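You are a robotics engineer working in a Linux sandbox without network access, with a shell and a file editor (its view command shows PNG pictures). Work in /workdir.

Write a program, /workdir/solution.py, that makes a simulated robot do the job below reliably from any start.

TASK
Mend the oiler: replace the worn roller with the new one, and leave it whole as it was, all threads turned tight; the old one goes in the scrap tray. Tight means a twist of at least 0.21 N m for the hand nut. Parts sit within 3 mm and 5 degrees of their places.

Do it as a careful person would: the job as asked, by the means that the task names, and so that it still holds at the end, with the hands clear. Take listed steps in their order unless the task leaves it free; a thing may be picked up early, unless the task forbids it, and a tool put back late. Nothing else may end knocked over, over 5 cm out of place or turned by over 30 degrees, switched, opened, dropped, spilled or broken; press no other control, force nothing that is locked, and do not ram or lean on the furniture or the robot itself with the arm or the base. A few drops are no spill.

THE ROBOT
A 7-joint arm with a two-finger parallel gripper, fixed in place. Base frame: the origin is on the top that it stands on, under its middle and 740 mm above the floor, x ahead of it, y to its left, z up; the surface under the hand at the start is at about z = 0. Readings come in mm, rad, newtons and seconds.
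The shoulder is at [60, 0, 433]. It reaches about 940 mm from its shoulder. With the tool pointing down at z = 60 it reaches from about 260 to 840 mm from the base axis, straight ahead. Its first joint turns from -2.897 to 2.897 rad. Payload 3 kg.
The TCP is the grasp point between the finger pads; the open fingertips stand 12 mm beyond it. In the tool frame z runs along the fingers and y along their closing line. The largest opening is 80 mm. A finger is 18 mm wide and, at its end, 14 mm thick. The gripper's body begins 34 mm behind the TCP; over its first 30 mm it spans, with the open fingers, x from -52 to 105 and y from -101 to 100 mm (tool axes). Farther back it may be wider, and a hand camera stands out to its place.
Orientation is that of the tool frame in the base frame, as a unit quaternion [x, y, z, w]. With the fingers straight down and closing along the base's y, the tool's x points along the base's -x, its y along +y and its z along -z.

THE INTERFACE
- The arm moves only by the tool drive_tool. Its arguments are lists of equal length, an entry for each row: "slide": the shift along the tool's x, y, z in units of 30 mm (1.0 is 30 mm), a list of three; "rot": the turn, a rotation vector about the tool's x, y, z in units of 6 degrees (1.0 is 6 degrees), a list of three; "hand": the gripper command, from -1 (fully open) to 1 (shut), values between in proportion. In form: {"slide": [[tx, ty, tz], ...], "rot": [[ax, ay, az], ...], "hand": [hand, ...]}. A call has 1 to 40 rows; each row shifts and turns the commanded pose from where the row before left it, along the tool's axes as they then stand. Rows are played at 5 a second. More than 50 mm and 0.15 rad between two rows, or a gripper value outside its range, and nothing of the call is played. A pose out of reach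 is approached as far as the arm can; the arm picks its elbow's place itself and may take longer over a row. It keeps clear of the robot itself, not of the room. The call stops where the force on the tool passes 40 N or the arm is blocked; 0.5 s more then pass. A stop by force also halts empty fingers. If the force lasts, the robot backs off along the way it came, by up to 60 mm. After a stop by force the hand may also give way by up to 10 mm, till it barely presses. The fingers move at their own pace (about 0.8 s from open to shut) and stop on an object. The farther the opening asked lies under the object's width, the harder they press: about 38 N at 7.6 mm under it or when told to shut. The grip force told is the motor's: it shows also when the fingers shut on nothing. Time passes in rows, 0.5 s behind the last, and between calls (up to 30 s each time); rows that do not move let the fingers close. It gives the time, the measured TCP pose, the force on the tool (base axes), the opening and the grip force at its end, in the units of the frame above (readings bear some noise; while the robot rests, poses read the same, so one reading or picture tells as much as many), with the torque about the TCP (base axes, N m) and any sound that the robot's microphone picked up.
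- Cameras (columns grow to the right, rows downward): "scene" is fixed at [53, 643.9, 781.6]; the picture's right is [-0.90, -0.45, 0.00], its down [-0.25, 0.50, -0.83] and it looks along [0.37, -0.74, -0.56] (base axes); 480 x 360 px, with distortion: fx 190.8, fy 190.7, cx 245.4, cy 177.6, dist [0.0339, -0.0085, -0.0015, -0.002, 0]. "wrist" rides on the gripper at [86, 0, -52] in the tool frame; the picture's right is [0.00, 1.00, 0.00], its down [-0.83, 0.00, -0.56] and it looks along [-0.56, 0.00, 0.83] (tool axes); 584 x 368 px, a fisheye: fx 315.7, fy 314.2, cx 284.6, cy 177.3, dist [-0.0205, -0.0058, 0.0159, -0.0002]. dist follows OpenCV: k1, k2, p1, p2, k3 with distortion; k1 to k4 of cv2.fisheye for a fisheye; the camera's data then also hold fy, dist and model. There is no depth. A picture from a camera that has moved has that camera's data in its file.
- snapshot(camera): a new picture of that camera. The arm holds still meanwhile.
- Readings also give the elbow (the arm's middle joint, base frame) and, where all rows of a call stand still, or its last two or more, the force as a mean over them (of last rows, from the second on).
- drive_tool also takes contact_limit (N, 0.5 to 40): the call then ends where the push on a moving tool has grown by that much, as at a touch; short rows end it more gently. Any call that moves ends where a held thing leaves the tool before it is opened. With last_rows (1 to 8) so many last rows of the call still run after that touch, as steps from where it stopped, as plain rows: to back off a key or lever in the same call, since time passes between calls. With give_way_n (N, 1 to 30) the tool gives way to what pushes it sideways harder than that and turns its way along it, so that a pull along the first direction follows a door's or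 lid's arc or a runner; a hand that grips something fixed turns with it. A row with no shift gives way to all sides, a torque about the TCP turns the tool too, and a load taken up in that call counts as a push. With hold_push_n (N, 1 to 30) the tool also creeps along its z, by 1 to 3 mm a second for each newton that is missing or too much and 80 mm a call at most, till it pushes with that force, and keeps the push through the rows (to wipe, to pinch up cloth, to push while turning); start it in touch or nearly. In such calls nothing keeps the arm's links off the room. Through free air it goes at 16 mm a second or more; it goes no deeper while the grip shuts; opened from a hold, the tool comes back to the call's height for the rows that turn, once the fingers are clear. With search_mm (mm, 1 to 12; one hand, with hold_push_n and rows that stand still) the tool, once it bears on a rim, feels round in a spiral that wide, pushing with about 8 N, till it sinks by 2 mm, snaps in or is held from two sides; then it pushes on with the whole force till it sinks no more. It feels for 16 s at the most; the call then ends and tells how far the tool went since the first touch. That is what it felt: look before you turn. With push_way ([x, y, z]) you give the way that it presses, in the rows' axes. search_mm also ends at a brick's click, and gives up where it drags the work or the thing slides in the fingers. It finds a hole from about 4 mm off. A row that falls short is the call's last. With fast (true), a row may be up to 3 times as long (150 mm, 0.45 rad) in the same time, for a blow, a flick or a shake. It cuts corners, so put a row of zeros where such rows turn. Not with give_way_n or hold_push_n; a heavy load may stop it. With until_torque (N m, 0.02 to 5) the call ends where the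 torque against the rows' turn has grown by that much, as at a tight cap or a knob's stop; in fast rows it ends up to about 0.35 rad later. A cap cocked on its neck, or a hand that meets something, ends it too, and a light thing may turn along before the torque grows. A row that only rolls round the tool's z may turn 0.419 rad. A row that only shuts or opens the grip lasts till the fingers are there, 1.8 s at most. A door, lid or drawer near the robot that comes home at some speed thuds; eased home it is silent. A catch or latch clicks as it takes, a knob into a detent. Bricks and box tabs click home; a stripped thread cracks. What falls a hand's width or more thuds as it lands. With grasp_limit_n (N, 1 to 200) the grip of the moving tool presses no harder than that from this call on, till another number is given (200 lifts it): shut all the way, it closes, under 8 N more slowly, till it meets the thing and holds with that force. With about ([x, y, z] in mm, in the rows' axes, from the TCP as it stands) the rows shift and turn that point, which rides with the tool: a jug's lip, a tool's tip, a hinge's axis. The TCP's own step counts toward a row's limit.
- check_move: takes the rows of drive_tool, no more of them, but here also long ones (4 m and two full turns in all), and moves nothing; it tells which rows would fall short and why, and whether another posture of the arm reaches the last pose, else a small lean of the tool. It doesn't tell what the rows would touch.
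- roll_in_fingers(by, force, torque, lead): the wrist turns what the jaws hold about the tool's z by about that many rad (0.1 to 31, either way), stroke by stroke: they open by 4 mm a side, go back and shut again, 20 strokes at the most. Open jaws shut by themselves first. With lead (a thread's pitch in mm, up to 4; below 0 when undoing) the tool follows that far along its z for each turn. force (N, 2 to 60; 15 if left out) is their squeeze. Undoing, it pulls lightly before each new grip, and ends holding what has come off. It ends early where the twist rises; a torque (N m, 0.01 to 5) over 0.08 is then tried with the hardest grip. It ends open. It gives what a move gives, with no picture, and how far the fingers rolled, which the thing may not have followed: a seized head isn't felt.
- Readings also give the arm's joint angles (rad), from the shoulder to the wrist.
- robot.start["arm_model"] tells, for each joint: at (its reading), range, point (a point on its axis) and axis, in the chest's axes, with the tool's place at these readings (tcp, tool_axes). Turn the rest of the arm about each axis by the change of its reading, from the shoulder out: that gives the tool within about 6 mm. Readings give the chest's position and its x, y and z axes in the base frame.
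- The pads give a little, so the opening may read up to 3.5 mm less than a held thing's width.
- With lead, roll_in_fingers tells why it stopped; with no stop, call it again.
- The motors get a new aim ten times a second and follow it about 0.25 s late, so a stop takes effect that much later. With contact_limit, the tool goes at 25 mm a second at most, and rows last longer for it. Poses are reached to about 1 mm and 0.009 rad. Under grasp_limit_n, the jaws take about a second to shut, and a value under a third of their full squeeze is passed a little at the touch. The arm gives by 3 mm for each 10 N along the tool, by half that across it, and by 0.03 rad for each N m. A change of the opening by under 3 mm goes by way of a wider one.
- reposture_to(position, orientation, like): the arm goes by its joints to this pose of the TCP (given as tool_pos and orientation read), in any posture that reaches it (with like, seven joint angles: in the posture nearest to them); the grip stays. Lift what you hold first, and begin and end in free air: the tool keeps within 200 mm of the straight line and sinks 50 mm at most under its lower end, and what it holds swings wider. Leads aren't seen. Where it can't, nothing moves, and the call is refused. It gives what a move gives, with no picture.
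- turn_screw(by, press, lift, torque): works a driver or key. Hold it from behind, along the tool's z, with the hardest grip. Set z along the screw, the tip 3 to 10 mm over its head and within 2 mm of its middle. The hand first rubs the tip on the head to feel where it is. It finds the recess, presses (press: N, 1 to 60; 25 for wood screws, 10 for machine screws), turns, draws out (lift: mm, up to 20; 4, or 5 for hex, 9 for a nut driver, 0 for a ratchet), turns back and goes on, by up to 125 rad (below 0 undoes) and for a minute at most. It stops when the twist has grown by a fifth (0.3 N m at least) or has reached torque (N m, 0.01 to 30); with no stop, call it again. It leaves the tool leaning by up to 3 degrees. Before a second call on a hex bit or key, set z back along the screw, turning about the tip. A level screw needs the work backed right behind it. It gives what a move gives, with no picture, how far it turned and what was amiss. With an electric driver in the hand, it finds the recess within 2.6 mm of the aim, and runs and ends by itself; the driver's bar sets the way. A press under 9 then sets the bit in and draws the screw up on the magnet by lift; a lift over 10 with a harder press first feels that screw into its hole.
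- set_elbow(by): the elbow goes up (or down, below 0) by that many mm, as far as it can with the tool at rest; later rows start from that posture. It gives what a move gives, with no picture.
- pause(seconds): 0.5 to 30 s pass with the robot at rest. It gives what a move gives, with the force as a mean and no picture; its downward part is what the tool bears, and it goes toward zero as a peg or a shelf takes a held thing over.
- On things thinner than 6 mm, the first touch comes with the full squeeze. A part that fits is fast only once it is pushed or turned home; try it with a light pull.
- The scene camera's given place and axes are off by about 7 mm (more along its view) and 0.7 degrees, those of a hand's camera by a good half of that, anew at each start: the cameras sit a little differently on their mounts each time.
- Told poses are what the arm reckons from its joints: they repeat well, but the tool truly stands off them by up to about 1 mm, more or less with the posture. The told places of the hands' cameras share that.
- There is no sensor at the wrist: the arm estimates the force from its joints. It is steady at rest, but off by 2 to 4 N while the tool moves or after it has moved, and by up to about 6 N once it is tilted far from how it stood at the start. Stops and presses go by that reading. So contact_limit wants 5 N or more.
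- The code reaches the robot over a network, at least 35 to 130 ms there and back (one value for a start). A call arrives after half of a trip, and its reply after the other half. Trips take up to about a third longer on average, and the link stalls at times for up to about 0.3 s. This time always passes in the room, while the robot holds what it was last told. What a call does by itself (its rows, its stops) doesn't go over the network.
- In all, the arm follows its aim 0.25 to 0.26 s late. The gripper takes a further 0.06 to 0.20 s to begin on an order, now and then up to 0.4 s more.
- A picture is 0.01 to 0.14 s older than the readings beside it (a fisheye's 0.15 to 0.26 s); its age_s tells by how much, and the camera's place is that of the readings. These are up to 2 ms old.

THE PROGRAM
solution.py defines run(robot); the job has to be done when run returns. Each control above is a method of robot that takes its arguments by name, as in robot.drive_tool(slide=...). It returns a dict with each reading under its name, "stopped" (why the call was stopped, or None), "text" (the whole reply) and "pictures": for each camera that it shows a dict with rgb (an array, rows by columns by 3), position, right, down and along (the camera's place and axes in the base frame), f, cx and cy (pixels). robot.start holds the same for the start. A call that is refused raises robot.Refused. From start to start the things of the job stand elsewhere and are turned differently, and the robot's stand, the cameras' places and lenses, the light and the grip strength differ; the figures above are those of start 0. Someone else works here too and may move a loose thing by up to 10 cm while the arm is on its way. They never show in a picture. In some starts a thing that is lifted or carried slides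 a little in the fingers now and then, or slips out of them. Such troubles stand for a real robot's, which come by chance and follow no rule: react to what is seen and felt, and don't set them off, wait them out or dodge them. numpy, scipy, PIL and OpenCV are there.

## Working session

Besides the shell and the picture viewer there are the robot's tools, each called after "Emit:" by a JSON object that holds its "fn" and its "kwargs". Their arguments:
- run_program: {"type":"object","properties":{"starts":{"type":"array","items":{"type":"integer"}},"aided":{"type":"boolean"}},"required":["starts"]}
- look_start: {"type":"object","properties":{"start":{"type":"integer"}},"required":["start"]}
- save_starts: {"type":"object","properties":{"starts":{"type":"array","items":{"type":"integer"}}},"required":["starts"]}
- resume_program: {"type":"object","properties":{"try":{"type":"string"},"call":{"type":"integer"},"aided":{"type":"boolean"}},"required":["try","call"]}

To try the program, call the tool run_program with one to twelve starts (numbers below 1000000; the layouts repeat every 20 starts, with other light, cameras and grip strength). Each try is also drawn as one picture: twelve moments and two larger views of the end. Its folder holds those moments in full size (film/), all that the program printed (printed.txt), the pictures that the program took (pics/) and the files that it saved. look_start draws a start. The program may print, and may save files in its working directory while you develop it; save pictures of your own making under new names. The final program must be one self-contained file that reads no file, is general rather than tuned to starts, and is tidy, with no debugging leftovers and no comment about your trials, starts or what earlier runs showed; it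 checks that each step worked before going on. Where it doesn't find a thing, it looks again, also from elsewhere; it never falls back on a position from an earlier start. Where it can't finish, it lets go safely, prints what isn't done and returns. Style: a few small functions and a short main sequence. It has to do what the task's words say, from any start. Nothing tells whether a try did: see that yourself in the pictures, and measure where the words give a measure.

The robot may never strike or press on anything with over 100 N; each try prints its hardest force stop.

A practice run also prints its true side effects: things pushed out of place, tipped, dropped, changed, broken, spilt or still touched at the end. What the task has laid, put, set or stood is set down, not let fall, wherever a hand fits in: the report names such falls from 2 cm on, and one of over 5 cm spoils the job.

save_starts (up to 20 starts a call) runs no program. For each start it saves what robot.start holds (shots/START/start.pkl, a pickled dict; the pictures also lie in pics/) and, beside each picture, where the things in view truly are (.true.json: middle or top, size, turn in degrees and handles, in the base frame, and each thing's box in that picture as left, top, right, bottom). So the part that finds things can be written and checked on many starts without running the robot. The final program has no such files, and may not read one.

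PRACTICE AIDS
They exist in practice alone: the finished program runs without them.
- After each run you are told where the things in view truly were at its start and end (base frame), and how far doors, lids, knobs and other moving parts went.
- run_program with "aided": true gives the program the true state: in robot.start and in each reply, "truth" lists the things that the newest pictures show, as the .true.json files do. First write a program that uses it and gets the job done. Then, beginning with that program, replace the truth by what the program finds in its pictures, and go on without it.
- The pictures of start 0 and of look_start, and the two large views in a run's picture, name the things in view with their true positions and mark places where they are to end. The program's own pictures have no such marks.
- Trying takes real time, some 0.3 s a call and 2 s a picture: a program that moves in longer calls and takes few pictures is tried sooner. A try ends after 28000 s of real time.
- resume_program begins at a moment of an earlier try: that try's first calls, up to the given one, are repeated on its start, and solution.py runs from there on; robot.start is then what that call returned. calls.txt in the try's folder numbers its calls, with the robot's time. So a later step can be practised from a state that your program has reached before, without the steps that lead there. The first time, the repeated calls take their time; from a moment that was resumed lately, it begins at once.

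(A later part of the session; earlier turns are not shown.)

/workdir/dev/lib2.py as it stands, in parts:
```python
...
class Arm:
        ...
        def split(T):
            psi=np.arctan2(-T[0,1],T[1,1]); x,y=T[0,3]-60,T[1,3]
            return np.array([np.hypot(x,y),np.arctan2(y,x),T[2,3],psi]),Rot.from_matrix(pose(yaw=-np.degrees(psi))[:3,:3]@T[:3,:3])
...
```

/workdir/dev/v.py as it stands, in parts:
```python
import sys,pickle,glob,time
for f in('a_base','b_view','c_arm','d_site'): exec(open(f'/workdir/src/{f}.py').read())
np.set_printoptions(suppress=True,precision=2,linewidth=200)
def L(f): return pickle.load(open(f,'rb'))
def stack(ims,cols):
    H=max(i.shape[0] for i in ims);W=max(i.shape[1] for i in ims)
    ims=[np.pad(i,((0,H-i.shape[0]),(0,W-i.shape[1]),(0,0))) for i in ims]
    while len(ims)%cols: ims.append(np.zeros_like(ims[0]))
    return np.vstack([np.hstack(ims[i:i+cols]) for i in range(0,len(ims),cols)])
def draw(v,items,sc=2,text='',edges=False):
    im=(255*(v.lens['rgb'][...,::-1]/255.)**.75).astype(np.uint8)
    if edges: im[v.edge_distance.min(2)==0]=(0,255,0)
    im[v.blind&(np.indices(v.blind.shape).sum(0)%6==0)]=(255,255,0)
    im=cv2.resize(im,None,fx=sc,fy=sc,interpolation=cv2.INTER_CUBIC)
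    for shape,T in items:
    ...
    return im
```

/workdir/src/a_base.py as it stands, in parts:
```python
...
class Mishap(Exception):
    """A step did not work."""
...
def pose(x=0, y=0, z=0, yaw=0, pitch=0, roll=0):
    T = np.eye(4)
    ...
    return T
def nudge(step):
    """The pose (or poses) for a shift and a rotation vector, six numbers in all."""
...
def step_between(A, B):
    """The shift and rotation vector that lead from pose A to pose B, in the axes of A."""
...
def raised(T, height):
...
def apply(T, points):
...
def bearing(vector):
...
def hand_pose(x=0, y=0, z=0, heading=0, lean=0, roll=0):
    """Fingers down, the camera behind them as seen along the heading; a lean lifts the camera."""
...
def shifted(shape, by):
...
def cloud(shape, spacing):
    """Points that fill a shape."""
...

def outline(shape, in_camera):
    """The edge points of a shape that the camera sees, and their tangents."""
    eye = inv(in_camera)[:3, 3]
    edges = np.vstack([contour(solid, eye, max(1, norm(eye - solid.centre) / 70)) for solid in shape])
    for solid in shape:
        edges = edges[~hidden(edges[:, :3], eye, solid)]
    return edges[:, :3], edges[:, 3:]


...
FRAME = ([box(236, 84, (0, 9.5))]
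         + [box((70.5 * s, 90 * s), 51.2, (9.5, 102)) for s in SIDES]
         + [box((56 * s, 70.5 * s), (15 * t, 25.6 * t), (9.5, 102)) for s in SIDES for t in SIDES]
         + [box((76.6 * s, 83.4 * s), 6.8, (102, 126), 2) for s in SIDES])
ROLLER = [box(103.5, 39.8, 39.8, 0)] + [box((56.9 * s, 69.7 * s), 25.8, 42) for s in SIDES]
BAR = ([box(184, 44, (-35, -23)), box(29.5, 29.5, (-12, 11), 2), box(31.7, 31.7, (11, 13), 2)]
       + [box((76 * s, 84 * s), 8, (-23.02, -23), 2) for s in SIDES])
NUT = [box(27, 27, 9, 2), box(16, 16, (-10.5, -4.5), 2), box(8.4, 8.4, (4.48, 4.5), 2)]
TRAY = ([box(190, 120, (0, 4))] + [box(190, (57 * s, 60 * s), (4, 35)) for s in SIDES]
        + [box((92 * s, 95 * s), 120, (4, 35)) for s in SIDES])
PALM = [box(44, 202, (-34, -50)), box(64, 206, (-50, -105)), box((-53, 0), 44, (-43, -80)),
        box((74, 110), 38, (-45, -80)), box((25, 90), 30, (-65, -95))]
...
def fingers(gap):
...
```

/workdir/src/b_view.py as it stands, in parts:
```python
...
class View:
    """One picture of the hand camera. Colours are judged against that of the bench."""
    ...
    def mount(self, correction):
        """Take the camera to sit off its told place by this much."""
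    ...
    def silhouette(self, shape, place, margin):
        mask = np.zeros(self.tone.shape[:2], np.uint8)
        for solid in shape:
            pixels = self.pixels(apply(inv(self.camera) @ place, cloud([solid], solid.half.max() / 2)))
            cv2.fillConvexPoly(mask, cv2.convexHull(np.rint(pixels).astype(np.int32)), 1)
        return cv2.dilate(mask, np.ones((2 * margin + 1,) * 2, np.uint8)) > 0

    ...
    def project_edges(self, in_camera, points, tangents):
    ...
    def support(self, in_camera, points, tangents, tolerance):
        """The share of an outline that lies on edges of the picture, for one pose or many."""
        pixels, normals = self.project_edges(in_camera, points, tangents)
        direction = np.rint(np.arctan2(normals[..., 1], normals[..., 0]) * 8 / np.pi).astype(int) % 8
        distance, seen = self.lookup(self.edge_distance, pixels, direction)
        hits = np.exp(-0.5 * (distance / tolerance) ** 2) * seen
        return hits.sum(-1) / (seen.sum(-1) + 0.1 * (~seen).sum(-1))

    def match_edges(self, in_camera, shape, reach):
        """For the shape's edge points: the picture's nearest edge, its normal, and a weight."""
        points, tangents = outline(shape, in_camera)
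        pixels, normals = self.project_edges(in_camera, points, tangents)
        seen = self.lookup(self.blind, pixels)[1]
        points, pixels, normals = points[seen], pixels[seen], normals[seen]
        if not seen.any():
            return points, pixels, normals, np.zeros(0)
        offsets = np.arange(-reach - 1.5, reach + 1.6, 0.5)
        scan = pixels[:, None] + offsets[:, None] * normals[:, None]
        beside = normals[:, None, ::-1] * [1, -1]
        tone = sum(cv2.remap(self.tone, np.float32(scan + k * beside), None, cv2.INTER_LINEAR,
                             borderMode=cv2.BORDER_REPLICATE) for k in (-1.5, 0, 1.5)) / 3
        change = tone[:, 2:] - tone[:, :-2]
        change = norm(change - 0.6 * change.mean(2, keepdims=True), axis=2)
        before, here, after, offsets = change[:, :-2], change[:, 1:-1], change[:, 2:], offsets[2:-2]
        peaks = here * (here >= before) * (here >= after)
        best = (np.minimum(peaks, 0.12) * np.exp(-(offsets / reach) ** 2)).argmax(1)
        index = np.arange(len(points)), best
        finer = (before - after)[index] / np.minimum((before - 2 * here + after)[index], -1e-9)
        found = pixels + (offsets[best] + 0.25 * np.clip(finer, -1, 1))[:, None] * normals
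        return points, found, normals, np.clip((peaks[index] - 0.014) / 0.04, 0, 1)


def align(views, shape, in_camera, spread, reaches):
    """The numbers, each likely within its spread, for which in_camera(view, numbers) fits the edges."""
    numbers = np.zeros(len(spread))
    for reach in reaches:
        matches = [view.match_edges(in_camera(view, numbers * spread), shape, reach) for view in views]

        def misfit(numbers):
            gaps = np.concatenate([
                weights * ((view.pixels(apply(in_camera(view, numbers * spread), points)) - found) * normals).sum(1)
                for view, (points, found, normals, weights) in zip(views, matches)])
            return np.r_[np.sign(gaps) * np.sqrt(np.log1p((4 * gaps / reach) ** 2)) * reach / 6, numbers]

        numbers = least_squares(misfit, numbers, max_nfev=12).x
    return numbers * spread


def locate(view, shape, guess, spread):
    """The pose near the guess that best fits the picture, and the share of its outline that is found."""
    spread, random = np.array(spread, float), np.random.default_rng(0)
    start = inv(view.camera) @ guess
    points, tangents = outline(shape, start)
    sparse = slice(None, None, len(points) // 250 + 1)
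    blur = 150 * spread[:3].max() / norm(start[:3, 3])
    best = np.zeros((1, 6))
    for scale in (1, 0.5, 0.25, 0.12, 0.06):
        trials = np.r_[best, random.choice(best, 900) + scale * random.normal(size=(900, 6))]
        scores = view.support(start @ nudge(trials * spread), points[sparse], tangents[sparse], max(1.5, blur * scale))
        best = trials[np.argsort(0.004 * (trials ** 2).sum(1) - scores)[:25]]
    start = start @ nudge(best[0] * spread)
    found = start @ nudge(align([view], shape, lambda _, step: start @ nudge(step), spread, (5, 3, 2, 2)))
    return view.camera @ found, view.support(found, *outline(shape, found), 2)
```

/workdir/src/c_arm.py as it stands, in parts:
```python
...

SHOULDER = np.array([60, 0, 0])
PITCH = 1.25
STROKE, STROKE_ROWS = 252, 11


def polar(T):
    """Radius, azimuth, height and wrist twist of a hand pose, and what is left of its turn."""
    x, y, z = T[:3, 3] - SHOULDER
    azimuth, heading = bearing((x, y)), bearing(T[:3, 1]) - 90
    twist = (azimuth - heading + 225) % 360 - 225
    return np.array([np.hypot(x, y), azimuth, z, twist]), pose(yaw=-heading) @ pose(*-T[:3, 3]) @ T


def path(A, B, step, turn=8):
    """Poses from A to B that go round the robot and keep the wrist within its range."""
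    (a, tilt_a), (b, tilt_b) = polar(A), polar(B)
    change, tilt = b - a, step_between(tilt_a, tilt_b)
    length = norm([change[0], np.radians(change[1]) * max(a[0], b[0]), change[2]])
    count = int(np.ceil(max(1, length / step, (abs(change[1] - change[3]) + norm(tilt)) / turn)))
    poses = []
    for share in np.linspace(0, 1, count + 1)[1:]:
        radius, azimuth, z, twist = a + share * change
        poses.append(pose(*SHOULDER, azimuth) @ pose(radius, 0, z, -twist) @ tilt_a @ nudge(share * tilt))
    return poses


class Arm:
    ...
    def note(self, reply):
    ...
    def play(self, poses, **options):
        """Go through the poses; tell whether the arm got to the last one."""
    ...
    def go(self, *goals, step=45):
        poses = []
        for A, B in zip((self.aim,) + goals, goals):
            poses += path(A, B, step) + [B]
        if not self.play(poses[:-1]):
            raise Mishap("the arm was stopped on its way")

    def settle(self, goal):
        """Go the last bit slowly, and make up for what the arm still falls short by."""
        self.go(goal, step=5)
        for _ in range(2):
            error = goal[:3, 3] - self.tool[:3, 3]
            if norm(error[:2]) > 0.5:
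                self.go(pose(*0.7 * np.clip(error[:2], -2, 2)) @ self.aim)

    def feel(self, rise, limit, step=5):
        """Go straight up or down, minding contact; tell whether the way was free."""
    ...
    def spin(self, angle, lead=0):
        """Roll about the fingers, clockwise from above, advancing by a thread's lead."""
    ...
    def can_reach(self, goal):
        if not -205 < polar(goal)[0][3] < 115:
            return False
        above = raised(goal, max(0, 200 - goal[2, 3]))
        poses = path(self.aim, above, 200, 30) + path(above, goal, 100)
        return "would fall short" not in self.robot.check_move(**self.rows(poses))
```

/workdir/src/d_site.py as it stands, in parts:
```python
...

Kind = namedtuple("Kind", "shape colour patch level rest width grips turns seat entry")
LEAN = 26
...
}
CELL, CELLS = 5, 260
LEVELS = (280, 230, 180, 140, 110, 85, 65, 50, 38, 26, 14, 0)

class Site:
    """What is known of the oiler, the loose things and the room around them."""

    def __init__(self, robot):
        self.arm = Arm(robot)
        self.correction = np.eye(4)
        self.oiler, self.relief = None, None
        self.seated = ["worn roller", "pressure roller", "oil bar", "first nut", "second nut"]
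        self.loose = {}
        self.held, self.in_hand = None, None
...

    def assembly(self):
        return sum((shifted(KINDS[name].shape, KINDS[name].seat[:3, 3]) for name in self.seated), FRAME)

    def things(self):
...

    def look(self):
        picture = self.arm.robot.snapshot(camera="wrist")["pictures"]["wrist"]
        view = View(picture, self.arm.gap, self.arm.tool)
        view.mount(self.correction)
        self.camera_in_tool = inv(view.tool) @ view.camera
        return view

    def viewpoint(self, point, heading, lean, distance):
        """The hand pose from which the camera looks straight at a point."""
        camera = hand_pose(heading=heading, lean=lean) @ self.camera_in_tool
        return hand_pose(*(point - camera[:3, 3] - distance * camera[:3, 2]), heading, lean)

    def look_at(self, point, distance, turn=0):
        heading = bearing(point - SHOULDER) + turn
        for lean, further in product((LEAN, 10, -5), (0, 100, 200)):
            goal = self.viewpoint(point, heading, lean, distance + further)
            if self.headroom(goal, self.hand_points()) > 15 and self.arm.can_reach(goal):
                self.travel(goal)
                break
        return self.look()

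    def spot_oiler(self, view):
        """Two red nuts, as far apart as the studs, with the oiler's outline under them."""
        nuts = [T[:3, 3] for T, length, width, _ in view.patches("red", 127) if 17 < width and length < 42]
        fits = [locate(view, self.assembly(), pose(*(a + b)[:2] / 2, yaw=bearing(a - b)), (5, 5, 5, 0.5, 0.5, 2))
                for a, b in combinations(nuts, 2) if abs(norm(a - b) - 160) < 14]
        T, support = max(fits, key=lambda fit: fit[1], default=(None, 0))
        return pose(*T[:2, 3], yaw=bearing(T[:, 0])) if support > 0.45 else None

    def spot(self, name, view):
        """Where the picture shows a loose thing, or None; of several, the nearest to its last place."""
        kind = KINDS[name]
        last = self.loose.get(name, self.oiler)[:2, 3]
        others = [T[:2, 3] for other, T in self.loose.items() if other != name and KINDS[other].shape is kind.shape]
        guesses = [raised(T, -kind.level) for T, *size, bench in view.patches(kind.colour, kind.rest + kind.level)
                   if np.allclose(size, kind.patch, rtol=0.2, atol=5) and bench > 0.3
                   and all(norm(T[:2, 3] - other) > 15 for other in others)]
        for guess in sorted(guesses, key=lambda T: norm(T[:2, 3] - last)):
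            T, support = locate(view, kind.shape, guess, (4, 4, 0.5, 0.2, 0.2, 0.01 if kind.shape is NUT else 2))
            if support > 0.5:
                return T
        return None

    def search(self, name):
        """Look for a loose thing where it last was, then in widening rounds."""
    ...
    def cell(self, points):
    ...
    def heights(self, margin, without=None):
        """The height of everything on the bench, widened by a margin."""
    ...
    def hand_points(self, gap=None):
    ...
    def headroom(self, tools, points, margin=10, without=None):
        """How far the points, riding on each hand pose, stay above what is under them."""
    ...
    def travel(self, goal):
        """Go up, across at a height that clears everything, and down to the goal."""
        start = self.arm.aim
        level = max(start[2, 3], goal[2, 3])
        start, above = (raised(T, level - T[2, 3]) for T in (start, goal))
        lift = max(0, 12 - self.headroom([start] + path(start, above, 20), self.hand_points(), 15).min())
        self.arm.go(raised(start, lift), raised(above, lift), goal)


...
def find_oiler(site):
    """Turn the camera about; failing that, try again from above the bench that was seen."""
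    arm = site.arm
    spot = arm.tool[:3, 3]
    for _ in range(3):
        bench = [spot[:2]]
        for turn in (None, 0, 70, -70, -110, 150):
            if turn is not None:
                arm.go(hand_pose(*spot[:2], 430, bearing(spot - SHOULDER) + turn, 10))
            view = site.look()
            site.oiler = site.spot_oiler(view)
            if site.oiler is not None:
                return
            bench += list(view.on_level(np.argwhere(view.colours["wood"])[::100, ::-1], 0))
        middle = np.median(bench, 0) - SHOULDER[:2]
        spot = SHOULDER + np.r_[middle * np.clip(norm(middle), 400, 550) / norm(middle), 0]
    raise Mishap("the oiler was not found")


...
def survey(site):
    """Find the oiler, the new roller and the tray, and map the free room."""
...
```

View /workdir/pics/rel.png

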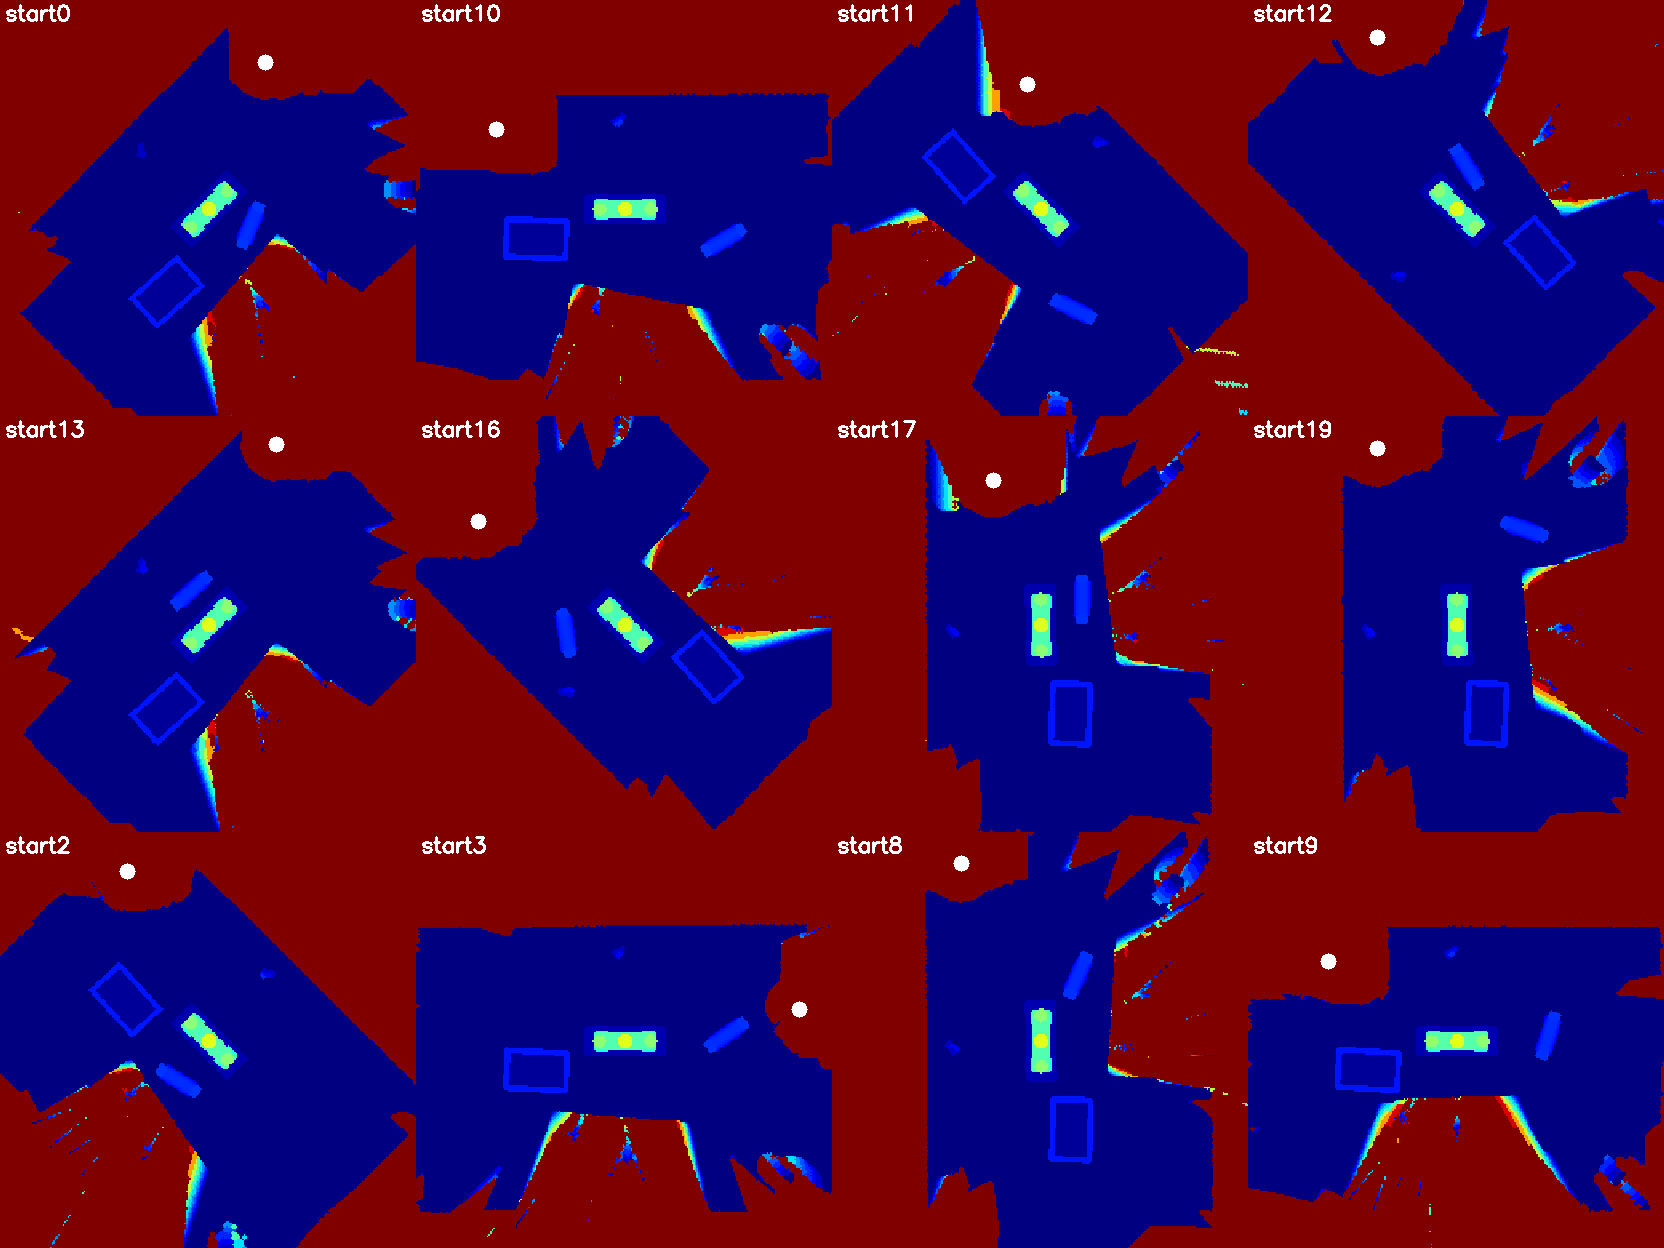

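```bash
cd /workdir && python3 - <<'E'
import pickle,numpy as np
d=pickle.load(open('shots/1/start.pkl','rb'))
m=d['arm_model']
print(m)
print(d['tool_pos'],d['joint angles'])
E
cat dev/t5.py | head -40; grep -n "roll_" -A3 runs/00[6-9]*/printed.txt runs/010*/printed.txt | cut -c1-260 | head -30
```

```text
{'at': [0.55083, -0.11484, 0.05306, 2.4192, 0.00785, 0.83671, 0.59882], 'range': [[-2.86234, 2.86234], [-1.72788, 1.72788], [-2.86234, 2.86234], [0.10472, 3.03687], [-2.86234, 2.86234], [-0.57596, 3.12414], [-3.64774, 2.07694]], 'point': [[60.0, 0.0, 0.0], [60.0, 0.0, 0.0], [29.1, -19.0, 314.0], [96.6, 27.6, 323.4], [377.6, 219.9, 127.5], [377.6, 219.9, 127.5], [450.3, 269.4, 20.6]], 'axis': [[0.0, 0.0, 1.0], [-0.5234, 0.8521, 0.0], [-0.0977, -0.06, 0.9934], [-0.5676, 0.8233, -0.0061], [0.6138, 0.4182, -0.6696], [-0.5632, 0.8263, -0.0003], [0.0005, 0.0, -1.0]], 'slides': [False, False, False, False, False, False, False], 'tcp': [450.4, 269.4, -79.4], 'tool_axes': [[-1.0, 0.0005, -0.0005], [0.0005, 1.0, 0.0], [0.0005, 0.0, -1.0]]}
[450.6, 269.3, 353.5] [0.552, -0.115, 0.052, 2.419, 0.007, 0.836, 0.599]
from v import *
fix,O=L('fix7.pkl')
def V(f):
    p=L(f); v=View(p,p['gap'],p['T']); v.mount(fix); return v
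ims=[]; rng=np.random.default_rng(1)
cases=[('008_start7/01pr',ROLLER,hand_pose(-20.5,0,5,0,20),[5,.5,3,3,5,.5]),('008_start7/02pr',ROLLER,hand_pose(-20.5,0,5,0,20),[5,.5,3,3,5,.5]),('008_start7/03pr',ROLLER,hand_pose(-20.5,0,5,0,20),[5,.5,3,3,5,.5]),
('007_start7/17w',ROLLER,hand_pose(-35,0,7,0,30),[5,.5,3,3,5,.5]),('007_start7/19w',ROLLER,hand_pose(-35,0,7,0,30),[5,.5,3,3,5,.5]),
('006_start7/04bar',BAR,hand_pose(0,0,2),[3,.5,3,.5,5,3]),('005_start7/08held',NUT,hand_pose(0,0,3.5),[3,.5,3,.5,5,.01]),('008_start7/10nut',NUT,hand_pose(0,0,3.5),[3,.5,3,.5,5,.01]),('006_start7/11pr',ROLLER,hand_pose(0,0,4,0,0),[5,.5,3,3,5,.5])]
for f,shape,G,sp in cases:
    v=V(f'../runs/{f}.pkl'); T0=v.tool@inv(G); print(f)
    for k in range(6):
        d=rng.normal(size=6)*sp*(k>0)*1.2; t=time.time()
        T,q=locate(v,shape,T0@nudge(d),sp); print('  ',d,step_between(T0,T),round(q,2),round(time.time()-t,2))
        if k==0: ims.append(draw(v,[(shape,T)],1.15,f,True))
cv2.imwrite('../pics/a.png',stack(ims,3))
```

```bash
cd /workdir && python3 - <<'E'
import re
s=open('src/c_arm.py').read()
s=s.replace('''SHOULDER = np.array([60, 0, 0])
PITCH = 1.25
STROKE, STROKE_ROWS = 252, 11
''','''SHOULDER = np.array([60, 0, 0])
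SHOULDER_HEIGHT, WRIST_BEHIND, WRIST_ASIDE, STRETCH = 433, 207, 88, 708


def stretch(T):
    """How far from the shoulder the wrist has to be for a hand pose."""
    way = inv(T)[:3] @ np.r_[SHOULDER[:2], SHOULDER_HEIGHT, 1]
    return np.hypot(way[2] + WRIST_BEHIND, norm(way[:2]) - WRIST_ASIDE)


def within_reach(T):
    """The pose, drawn in towards the robot if it lies too far out."""
    inward = pose(*pose(yaw=bearing(SHOULDER - T[:3, 3]))[:2, 0])
    for _ in range(300):
        if stretch(T) <= STRETCH:
            break
        T = inward @ T
    return T
''')
s=s.replace('''        poses.append(pose(*SHOULDER, azimuth) @ pose(radius, 0, z, -twist) @ tilt_a @ nudge(share * tilt))
    return poses
''','''        poses.append(pose(*SHOULDER, azimuth) @ pose(radius, 0, z, -twist) @ tilt_a @ nudge(share * tilt))
    return [within_reach(T) for T in poses]
''')
s=s.replace('''        for A, B in zip((self.aim,) + goals, goals):
            poses += path(A, B, step) + [B]
        if not self.play(poses[:-1]):''','''        for goal in goals:
            poses += path(poses[-1] if poses else self.aim, within_reach(goal), step) + [within_reach(goal)]
        if not self.play(poses[:-1]):''')
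s=s.replace('''        if not -205 < polar(goal)[0][3] < 115:
            return False
        above = raised(goal, max(0, 200 - goal[2, 3]))
        poses = path(self.aim, above, 200, 30) + path(above, goal, 100)
''','''        if not -205 < polar(goal)[0][3] < 115 or stretch(goal) > STRETCH - 3:
            return False
        above = within_reach(raised(goal, max(0, 200 - goal[2, 3])))
        poses = path(self.aim, above, 100, 25) + path(above, goal, 100)
''')
s=s.replace('''        for _ in range(2):
            error = goal[:3, 3] - self.tool[:3, 3]
            if norm(error[:2]) > 0.5:
                self.go(pose(*0.7 * np.clip(error[:2], -2, 2)) @ self.aim)
''','''        for _ in range(3):
            error = goal[:3, 3] - self.tool[:3, 3]
            if norm(error[:2]) > 0.3:
                self.go(pose(*0.7 * np.clip(error[:2], -2, 2)) @ self.aim)
''')
open('src/c_arm.py','w').write(s)

s=open('src/d_site.py').read()
a=s.index('Kind = namedtuple'); b=s.index('CELL, CELLS')
s=s[:a]+'''# patch, level: the size of the coloured patch that gives a thing away, and its height over the origin.
# rest: the origin's height on the bench. play: how the thing may shift and turn between the fingers.
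# entry: how high over its seat it first meets the posts or studs.
Kind = namedtuple("Kind", "shape colour patch level rest turns width grips play seat entry")
LEAN = 26
SPARE_GRIPS = [hand_pose(x, 0, 6 + abs(roll) / 5, 0, lean, roll)
               for roll in (0, 18, -18) for lean in (LEAN, 10, -10) for x in (0, -30, 30)]
FELT = Kind(ROLLER, "cream", (104, 40), 0, 21, (0, 180), 39.7, [hand_pose(-34, 0, 6.5, 0, LEAN)] + SPARE_GRIPS,
            (4, 0.5, 2, 3, 3, 0.5), pose(z=37), 86)
HAND_NUT = Kind(NUT, "red", (30, 27), 2, 10.5, (0, 45, -45, 90, -90, 135, -135, 180), 27.1, [hand_pose(z=3.5)],
                (2, 0.5, 1, 0.5, 2, 0.01), pose(80, 0, 124.5), 13)
KINDS = {
    "first nut": HAND_NUT._replace(seat=pose(-80, 0, 124.5)),
    "second nut": HAND_NUT,
    "oil bar": Kind(BAR, "metal", (184, 47), -26, 35, (0, 180), 29.8,
                    [hand_pose(0, 0, 1, 0, LEAN), hand_pose(z=2)], (2, 0.5, 2, 0.5, 3, 3), pose(z=137), 25),
    "pressure roller": FELT._replace(colour="blue", grips=[hand_pose(-20, 0, 6.5, 0, LEAN)] + SPARE_GRIPS,
                                     seat=pose(z=79), entry=44),
    "worn roller": FELT._replace(colour="brown"),
    "new roller": FELT,
    "scrap tray": Kind(TRAY, "red", (190, 120), 30, 0, (0, 180), *[None] * 5),
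}
'''+s[b:]
s=s.replace('''class Site:
''','''def facing(T, turns, heading=None):
    """Of a symmetric thing's poses, the one nearest to a heading; by default, one that suits the wrist."""
    heading = bearing(T[:3, 3] - SHOULDER) + 30 if heading is None else heading
    return max((T @ pose(yaw=turn) for turn in turns), key=lambda T: T[:, 0] @ pose(yaw=heading)[:, 0])


class Site:
''')
s=s.replace('''return pose(*T[:2, 3], yaw=bearing(T[:, 0])) if support > 0.45 else None''','''return facing(pose(*T[:2, 3], yaw=bearing(T[:, 0])), (0, 180)) if support > 0.45 else None''')
s=s.replace('''            if support > 0.5:
                return T
''','''            if support > 0.5:
                return facing(T, kind.turns, bearing(self.loose[name][:, 0]) if name in self.loose else None)
''')
s=s.replace('''    def look(self):
        picture = self.arm.robot.snapshot(camera="wrist")["pictures"]["wrist"]
        view = View(picture, self.arm.gap, self.arm.tool)
        view.mount(self.correction)
        self.camera_in_tool = inv(view.tool) @ view.camera
        return view
''','''    def look(self):
        """Take a picture; if a thing is held, measure how it lies in the hand and blank it out."""
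        picture = self.arm.robot.snapshot(camera="wrist")["pictures"]["wrist"]
        view = View(picture, self.arm.gap, self.arm.tool)
        view.mount(self.correction)
        self.camera_in_tool = inv(view.tool) @ view.camera
        if self.held:
            self.gauge(view)
        return view

    def gauge(self, view):
        kind = KINDS[self.held]
        if self.arm.gap < kind.width - 8:
            raise Mishap("it slipped out of the fingers")
        for widen in (1, 3):
            place, support = locate(view, kind.shape, view.tool @ self.in_hand, widen * np.array(kind.play))
            if support > 0.5:
                self.in_hand = inv(view.tool) @ place
                view.blind |= view.silhouette(kind.shape, place, 4)
                return
        raise Mishap("it cannot be made out between the fingers")
''')
s=s.replace('''        start, above = (raised(T, level - T[2, 3]) for T in (start, goal))
''','''        start, above = (within_reach(raised(T, level - T[2, 3])) for T in (start, goal))
''')
s=s.replace('''        self.arm.go(raised(start, lift), raised(above, lift), goal)''','''        self.arm.go(raised(start, lift), raised(above, lift), goal)''')
open('src/d_site.py','w').write(s)
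E
cat > src/e_job.py <<'E'


# ---------------------------------------------------------------- where things can go

def seat_for(site, name, in_hand):
    """A part's seat, turned so that the arm reaches it; None if the hand would not fit in."""
    kind = KINDS[name]
    frame = apply(in_hand @ inv(kind.seat), cloud(FRAME[1:], 3))
    if any((abs(frame - centre) < half).all(1).any() for centre, half, _ in PALM + fingers(kind.width + 20)):
        return None
    seats = (site.seat(name) @ pose(yaw=turn) for turn in kind.turns)
    return next((seat for seat in seats if site.arm.can_reach(seat @ inv(in_hand))), None)


def place_in_tray(site, name, in_hand):
    """A place in the scrap tray that the arm reaches, as near its middle as may be; or None."""
    places = (site.loose["scrap tray"] @ pose(x, 0, 4 + KINDS[name].rest, turn)
              for x in (0, 12, -12) for turn in (0, 180))
    return next((place for place in places if site.arm.can_reach(place @ inv(in_hand))), None)


def place_on_bench(site, name, in_hand):
    """The handiest free place on the bench, with room to take the thing up again."""
    kind = KINDS[name]
    body, hand = cloud(kind.shape, 12), cloud(PALM + fingers(80), 25)
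    grips = [inv(in_hand), kind.grips[0], pose(yaw=180) @ kind.grips[0]]
    points = np.vstack([body + [0, 0, 2]] + [apply(grip, hand) for grip in grips])
    places = np.array([pose(*site.oiler[:2, 3]) @ pose(0, 0, kind.rest, bearing(site.oiler[:, 0])) @ pose(x, y)
                       for x, y in product(range(-400, 401, 20), repeat=2)])
    spots = places[:, :2, 3]
    radius = norm(spots - SHOULDER[:2], axis=1)
    cost = norm(spots - site.oiler[:2, 3], axis=1) + 4 * np.maximum(0, abs(radius - 470) - 110)
    for other, place in site.loose.items():
        cost += 2 * np.maximum(0, (230 if other == "new roller" else 110) - norm(spots - place[:2, 3], axis=1))
    cost += 600 * (site.heights(75)[site.cell(spots)] > 0)
    free = site.headroom(places, points, 20) > 0
    return next((place for place in places[free][np.argsort(cost[free])[:40]]
                 if site.arm.can_reach(place @ inv(in_hand))), None)


# ---------------------------------------------------------------- taking and putting down

def choose_grip(site, name, destination):
    """A hand pose for taking a thing; if there is one, such that it can go on to its destination."""
    kind, seated = KINDS[name], name in site.seated
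    place = site.seat(name) if seated else site.loose[name]
    hand, second_best = site.hand_points(kind.width + 24), None
    for grip, turn in product(kind.grips[:1] if seated else kind.grips, kind.turns):
        goal = place @ pose(yaw=turn) @ grip
        if (seated or site.headroom(goal, hand, 5, without=place) > 0) and site.arm.can_reach(goal):
            if seated or destination(site, name, inv(grip)) is not None:
                return place @ pose(yaw=turn), grip
            second_best = second_best or (place @ pose(yaw=turn), grip)
    if second_best is None:
        raise Mishap("there is no room for the hand")
    return second_best


def confirm(site, name, place):
    """Check in a fresh picture that a loose thing still lies there; return its refined pose."""
    shape = KINDS[name].shape
    found, support = locate(site.look(), shape, place, (3, 3, 0.5, 0.2, 0.2, 0.01 if shape is NUT else 1.5))
    if support < 0.55 or norm(step_between(place, found)) > 7:
        raise Mishap(f"the {name} is not where it was")
    return pose(*found[:2, 3], place[2, 3], bearing(found[:, 0]))


def grasp(site, name, in_hand):
    site.arm.grip(0)
    if abs(site.arm.gap - KINDS[name].width) > 4:
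        raise Mishap("the fingers did not close on it")
    site.held, site.in_hand = name, in_hand


def lift(site, height):
    if not site.arm.feel(height, 20):
        raise Mishap("it did not come free")
    site.loose.pop(site.held, None)
    site.seated = [name for name in site.seated if name != site.held]
    site.look()


def take(site, name, destination):
    arm, kind = site.arm, KINDS[name]
    place, grip = choose_grip(site, name, destination)
    hover = kind.entry + 15 if name in site.seated else 70
    site.travel(raised(place @ grip, hover))
    arm.grip(kind.width + 24)
    if name in site.loose:
        place = confirm(site, name, place)
        arm.go(raised(place @ grip, hover))
    if not arm.feel(12 - hover, 10):
        raise Mishap("the hand met something on its way down")
    arm.settle(raised(place @ grip, 12))
    if not arm.feel(-12, 10):
        raise Mishap("the hand met something on its way down")
    grasp(site, name, inv(arm.tool) @ place)
    lift(site, kind.entry + 6 if name in site.seated else 45)


def release(site, height):
    site.arm.grip(KINDS[site.held].width + 18)
    site.held = None
    if not site.arm.feel(height, 15):
        raise Mishap("the hand did not come clear")


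def set_down(site, place):
    """Lower the held thing from just above a place until it rests there, and let go."""
    arm, name = site.arm, site.held
    arm.go(raised(place @ inv(site.in_hand), 40), step=15)
    arm.feel(-41, 8)
    if (arm.tool @ site.in_hand)[2, 3] > place[2, 3] + 6:
        raise Mishap("something lies in the way")
    site.loose[name] = place
    release(site, 30)


def park(site):
    place = place_on_bench(site, site.held, site.in_hand)
    if place is None:
        raise Mishap("there is no free place on the bench")
    site.travel(raised(place @ inv(site.in_hand), 45))
    site.look()
    set_down(site, place)


def fetch(site, name, destination):
    """Get a thing into the hand in a way that suits its destination, and return that place."""
    for _ in range(4):
        if not site.held:
            take(site, name, destination)
        place = destination(site, name, site.in_hand)
        if place is not None:
            return place
        park(site)
    raise Mishap("no grip was found that suits")


# ---------------------------------------------------------------- fitting parts

TRIAL_SHIFTS = [(0, 0), (0.9, 0), (-0.9, 0), (0, 0.9), (0, -0.9), (1.8, 0), (-1.8, 0)]


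def line_up(site, seat, height):
    """Bring the held part over its seat, judging both from the same picture."""
    site.arm.go(raised(seat @ inv(site.in_hand), height), step=10)
    view = site.look()
    oiler, support = locate(view, site.assembly(), site.oiler, (0.7, 0.7, 0.4, 0.05, 0.05, 0.15))
    if support > 0.5 and norm(step_between(site.oiler, oiler)) < 2.5:
        seat = oiler @ inv(site.oiler) @ seat
    return seat


def enter(site, seat, depth):
    """Start the held part into its slots or over its studs; return the hand pose that seats it."""
    arm, name = site.arm, site.held
    height = KINDS[name].entry + 5
    site.travel(raised(seat @ inv(site.in_hand), height + 15))
    for shift in TRIAL_SHIFTS:
        goal = line_up(site, seat, height) @ pose(*shift) @ inv(site.in_hand)
        if seat_for(site, name, site.in_hand) is None:
            raise Mishap("it lies too far askew in the fingers")
        arm.settle(raised(goal, height))
        before = site.in_hand
        free = arm.feel(-5 - depth, 10, step=2)
        site.look()
        if free and norm(step_between(before, site.in_hand)) < 2:
            return goal
        arm.feel(goal[2, 3] + height + 3 - arm.aim[2, 3], 25)
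    raise Mishap("it would not go in")


def is_seated(site, name):
    """Look at a part from above and measure it against its seat."""
    kind, seat = KINDS[name], site.seat(name)
    view = site.look_at(seat[:3, 3], 210, 70)
    others = [other for other in site.seated if other != name]
    around = shifted(site.assembly(others), -kind.seat[:3, 3])
    found, support = locate(view, kind.shape, seat, (1.5, 1.5, 3, 1, 1, 0.01 if kind.shape is NUT else 1), around)
    error = step_between(seat, found)
    return support > 0.5 and norm(error[:3]) < 3 and norm(error[3:]) < 4


def fit(site, name):
    """Put a roller or the bar in its seat."""
    if name not in site.seated:
        goal = enter(site, fetch(site, name, seat_for), 8)
        site.arm.feel(goal[2, 3] - 1 - site.arm.aim[2, 3], 10)
        if site.arm.tool[2, 3] > goal[2, 3] + 3:
            raise Mishap("it stuck on the way down")
        site.seated.append(name)
        release(site, KINDS[name].entry + 10)
    if not is_seated(site, name):
        take(site, name, seat_for)
        raise Mishap("it did not sit right")


# ---------------------------------------------------------------- the nuts

PITCH, THREAD, STROKE, TIGHT = 1.25, 7.5, 252, 0.38


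def straddle(site, name, height, twist):
    """Put the open fingers round a nut that stands this high over its seat."""
    arm, kind = site.arm, KINDS[name]
    centre = raised(site.seat(name), height)[:3, 3]
    goal = pose(*centre, bearing(centre - SHOULDER) - twist) @ kind.grips[0]
    site.travel(raised(goal, 25))
    arm.grip(kind.width + 12)
    arm.settle(raised(goal, 22))
    if not arm.feel(-22, 10):
        raise Mishap("the hand met something on its way down")


def stroke(site, name, angle, squeeze, back):
    """Turn a nut as far as the wrist goes; then, if asked, let go and turn the wrist back."""
    arm, width = site.arm, KINDS[name].width
    arm.grip(width - squeeze)
    if abs(arm.gap - width) > 4:
        raise Mishap("the fingers did not close on it")
    arm.spin(angle, PITCH)
    if back:
        arm.grip(width + 12)
        arm.spin(-angle)


def unscrew(site, name):
    arm = site.arm
    straddle(site, name, 0, 75)
    for _ in range(8):
        stroke(site, name, -STROKE, 20, True)
    for _ in range(8):
        stroke(site, name, -STROKE, 20, False)
        start = arm.aim
        if arm.feel(12, 8, step=2):
            grasp(site, name, inv(KINDS[name].grips[0]))
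            return lift(site, 10)
        arm.go(start)
        arm.grip(KINDS[name].width + 12)
        arm.spin(STROKE)
    raise Mishap("it did not come off its stud")


def tighten(site):
    """Turn the nut until the wrist feels the twist, twice over."""
    arm, stops = site.arm, 0
    for _ in range(5):
        arm.note(arm.robot.roll_in_fingers(by=9, force=25, lead=PITCH, torque=TIGHT))
        arm.aim, arm.opening = arm.tool, arm.gap
        stops += "rose to the torque" in (arm.reply["stopped"] or "")
        if stops == 2:
            return
    raise Mishap("it did not come tight")


def screw_on(site, name):
    if name not in site.seated:
        enter(site, fetch(site, name, seat_for), KINDS[name].entry - THREAD + 1)
        site.seated.append(name)
        release(site, 20)
    straddle(site, name, THREAD, -177)
    for _ in range(8):
        stroke(site, name, STROKE, 4, True)
    site.arm.spin(STROKE / 2)
    tighten(site)
    site.arm.feel(30, 15)
    if not is_seated(site, name):
        raise Mishap("it did not run down its stud")


# ---------------------------------------------------------------- the job

def lay_aside(site, name):
    if name in site.seated:
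        unscrew(site, name) if KINDS[name].shape is NUT else take(site, name, place_on_bench)
    if site.held:
        park(site)


def scrap(site, name):
    place = fetch(site, name, place_in_tray)
    site.travel(raised(place @ inv(site.in_hand), 70))
    tray = site.loose["scrap tray"]
    site.loose["scrap tray"] = confirm(site, "scrap tray", tray)
    set_down(site, site.loose["scrap tray"] @ inv(tray) @ place)


def recover(site, name):
    """Get clear, and find out afresh where things are."""
    arm = site.arm
    if site.held and arm.gap < KINDS[name].width - 8:
        site.held = None
        if name not in site.seated:
            site.loose[name] = pose(*arm.tool[:2, 3], KINDS[name].rest, bearing((arm.tool @ site.in_hand)[:, 0]))
    if not site.held:
        arm.grip(arm.gap + 15 if arm.gap < 50 else arm.gap)
    arm.feel(max(10, 175 - arm.tool[2, 3]), 25)
    if name in site.loose and not site.held:
        site.search(name)
    if name == "worn roller":
        site.search("scrap tray")


def persist(site, step, name):
    for _ in range(5):
        try:
            return step(site, name)
        except Mishap as trouble:
            print(f"The {name}: {trouble}.")
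            recover(site, name)
    raise Mishap(f"the {name} could not be dealt with")


JOB = [(lay_aside, "first nut"), (lay_aside, "second nut"), (lay_aside, "oil bar"), (lay_aside, "pressure roller"),
       (scrap, "worn roller"), (fit, "new roller"), (fit, "pressure roller"), (fit, "oil bar"),
       (screw_on, "second nut"), (screw_on, "first nut")]


def run(robot):
    site, to_do = Site(robot), list(JOB)
    try:
        survey(site)
        while to_do:
            persist(site, *to_do[0])
            to_do.pop(0)
        print("The oiler is mended.")
    except Mishap as trouble:
        print(f"Stopped: {trouble}. Not done:", ", ".join(f"{step.__name__} {name}" for step, name in to_do))
E
python3 - <<'E'
s=open('/workdir/src/a_base.py').read()
s=s.replace('''def outline(shape, in_camera):
    """The edge points of a shape that the camera sees, and their tangents."""''','''def outline(shape, in_camera, around=()):
    """The edge points of a shape that the camera sees past the solids around it, and their tangents."""''')
s=s.replace('''    for solid in shape:
        edges = edges[~hidden''','''    for solid in [*shape, *around]:
        edges = edges[~hidden''')
open('/workdir/src/a_base.py','w').write(s)
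s=open('/workdir/src/b_view.py').read()
s=s.replace('def match_edges(self, in_camera, shape, reach):','def match_edges(self, in_camera, shape, around, reach):')
s=s.replace('''        points, tangents = outline(shape, in_camera)
        pixels, normals = self.project_edges(in_camera, points, tangents)
        seen''','''        points, tangents = outline(shape, in_camera, around)
        pixels, normals = self.project_edges(in_camera, points, tangents)
        seen''')
s=s.replace('def align(views, shape, in_camera, spread, reaches):','def align(views, shape, in_camera, spread, reaches, around=()):')
s=s.replace('spread), shape, reach) for view','spread), shape, around, reach) for view')
s=s.replace('def locate(view, shape, guess, spread):','def locate(view, shape, guess, spread, around=()):')
s=s.replace('points, tangents = outline(shape, start)\n','points, tangents = outline(shape, start, around)\n')
s=s.replace('spread, (5, 3, 2, 2)))','spread, (5, 3, 2, 2), around))')
s=s.replace('*outline(shape, found), 2)','*outline(shape, found, around), 2)')
s=s.replace('''return hits.sum(-1) / (seen.sum(-1) + 0.1 * (~seen).sum(-1))''','''return hits.sum(-1) / (seen.sum(-1) + 0.1 * (~seen).sum(-1) + 1)''')
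open('/workdir/src/b_view.py','w').write(s)
s=open('/workdir/src/d_site.py').read()
s=s.replace('''    def assembly(self):
        return sum((shifted(KINDS[name].shape, KINDS[name].seat[:3, 3]) for name in self.seated), FRAME)
''','''    def assembly(self, without=None):
        return sum((shifted(KINDS[name].shape, KINDS[name].seat[:3, 3]) for name in self.seated if name != without),
                   FRAME)
''')
open('/workdir/src/d_site.py','w').write(s)
s=open('/workdir/src/e_job.py').read()
s=s.replace('''    others = [other for other in site.seated if other != name]
    around = shifted(site.assembly(others), -kind.seat[:3, 3])
''','''    around = shifted(site.assembly(without=name), -kind.seat[:3, 3])
''')
open('/workdir/src/e_job.py','w').write(s)
E
cat > dev/debug.py <<'E'


# ======== practice wrapper
import pickle as _pk, time as _tm, builtins as _bi, traceback as _tb
np.set_printoptions(suppress=True,precision=2,linewidth=250)
_S={'n':0,'t0':_tm.time(),'truth':None,'calls':0,'log':open('log.txt','w')}
def _l(*a): _bi.print(*a,file=_S['log']); _S['log'].flush()
def print(*a): _bi.print(*a); _l('PRINT',*a)
class _Spy:
    def __init__(s,r): s._r=r; s.start=r.start; s.Refused=r.Refused; s.last=r.start
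    def __getattr__(s,k):
        f=getattr(s._r,k)
        def g(**kw):
            r=f(**kw); _S['calls']+=1
            if k=='snapshot':
                _S['truth']=r.get('truth'); p=dict(r['pictures'][kw['camera']]); p['truth']=r.get('truth'); p['gap']=s.last['finger_gap']
                p['T']=pose(*s.last['tool_pos']); p['T'][:3,:3]=Rotation.from_quat(s.last['orientation']).as_matrix()
                st=_S.get('site')
                if st: p['state']={a:getattr(st,a,None) for a in('correction','oiler','seated','loose','held','in_hand')}
                p['rgb']=cv2.imencode('.webp',p['rgb'],[cv2.IMWRITE_WEBP_QUALITY,101])[1]
                _pk.dump(p,open(f"v{_S['n']:03d}.pkl",'wb')); _l(f"       PIC {_S['n']}"); _S['n']+=1
            elif k=='check_move':
                if 'would fall short' in r['text']: _l('       check:',r['text'][:110])
            else:
                s.last=r; o={a:b for a,b in kw.items() if a not in('slide','rot','hand')}
                _l(f"{r['clock']:6.1f} #{_S['calls']} {k[:5]} n{len(kw.get('hand',[]))}",*o.values(),r['tool_pos'],'F',r['wrist_force'],'Tz',r['torque'][2],'gap',r['finger_gap'],r['finger_force'],(r['stopped'] or '')[:90],'OUT'+str(r['joint angles']) if 'out of reach' in r['text'] else '',[l[:150] for l in r['text'].split('\n') if 'sound' in l or 'heard' in l or 'rolled' in l] or '')
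            return r
        return g
def _p(T): return None if T is None else np.r_[T[:3,3],Rotation.from_matrix(T[:3,:3]).as_euler('ZYX',degrees=True)]
def _truth(name):
    name={'first nut':'hand nut','second nut':'hand nut'}.get(name,name)
    return [(t.get('centre'),t.get('yaw'),t.get('tilt')) for t in _S['truth'] or [] if t['name']==name]
_locate=locate
def locate(view,shape,guess,spread,*a):
    T,q=_locate(view,shape,guess,spread,*a); nm={id(ROLLER):'ROLLER',id(BAR):'BAR',id(NUT):'NUT',id(TRAY):'TRAY'}.get(id(shape),'oiler')
    _S.setdefault('fits',[]).append((_S['n']-1,nm,guess,T,q,spread)); _pk.dump(_S['fits'],open('fits.pkl','wb'))
    _l('       locate',nm,_p(T),'moved',step_between(guess,T),'q',round(q,2)); return T,q
_init=Site.__init__
def _i(s,r): _init(s,r); _S['site']=s
Site.__init__=_i
_gauge=Site.gauge
def _g(site,view):
    _gauge(site,view); _l('       INHAND',site.held,step_between(inv(KINDS[site.held].grips[0]),site.in_hand),'oil',_p(inv(site.oiler)@site.arm.tool@site.in_hand),'truth',_truth(site.held) or '')
Site.gauge=_g
def _wrap(fn):
    f=globals().get(fn)
    if f is None: return
    def g(site,*a,**k):
        _l('==',fn,[x for x in a if isinstance(x,str)],f"real {_tm.time()-_S['t0']:.0f}")
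        try: r=f(site,*a,**k)
        except Mishap as e: _l('!! MISHAP in',fn,':',e); raise
        if fn=='calibrate': _l('   FIX',step_between(np.eye(4),site.correction),'OILER',_p(site.oiler))
        if fn=='survey': _l('   LOOSE',{n:_p(T) for n,T in site.loose.items()}); _pk.dump((site.relief,site.corner,site.heights(5)),open('relief.pkl','wb'))
        if fn=='is_seated': _l('   SEATED',r)
        return r
    g.__name__=fn; globals()[fn]=g
for _f in 'find_oiler calibrate survey take park enter line_up unscrew is_seated tighten straddle recover persist'.split(): _wrap(_f)
_run=run
def run(robot):
    try: _run(_Spy(robot))
    except Exception: _l(_tb.format_exc()); raise
    _bi.print('END real',round(_tm.time()-_S['t0']),'cpu',round(_tm.process_time()))
E
cat > mk.sh <<'E'
#!/bin/sh
cd /workdir; cat src/*.py $1 > solution.py; python3 -m pyflakes solution.py 2>/dev/null; python3 -c "import ast;ast.parse(open('solution.py').read())"; wc -l solution.py
E
chmod +x mk.sh; ./mk.sh dev/debug.py
sed -i "s/^def L(f).*/def L(f):\n    p=pickle.load(open(f,'rb'))\n    if isinstance(p,dict) and 'rgb' in p and p['rgb'].ndim<3: p['rgb']=cv2.imdecode(p['rgb'],1)\n    return p/; s/'d_site')/'d_site','e_job')/" dev/v.py; df -h . | tail -1; du -sh runs; ls runs/011_start0 runs/011_start0/pics | head -40
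```

```text
1042 solution.py
/dev/vda        252G  1.8G   80G   3% /
319M	runs
runs/011_start0:
calls.txt
film
film.png
pics
printed.txt
relief.pkl
solution.py
v000.pkl
v001.pkl
v002.pkl
v003.pkl
v004.pkl
v005.pkl
v006.pkl
v007.pkl
v008.pkl
v009.pkl
v010.pkl

runs/011_start0/pics:
000_scene.json
000_scene.png
000_wrist.json
000_wrist.png
001_wrist.json
001_wrist.png
006_wrist.json
006_wrist.png
009_wrist.json
009_wrist.png
013_wrist.json
013_wrist.png
016_wrist.json
016_wrist.png
019_wrist.json
019_wrist.png
023_wrist.json
023_wrist.png
026_wrist.json
```

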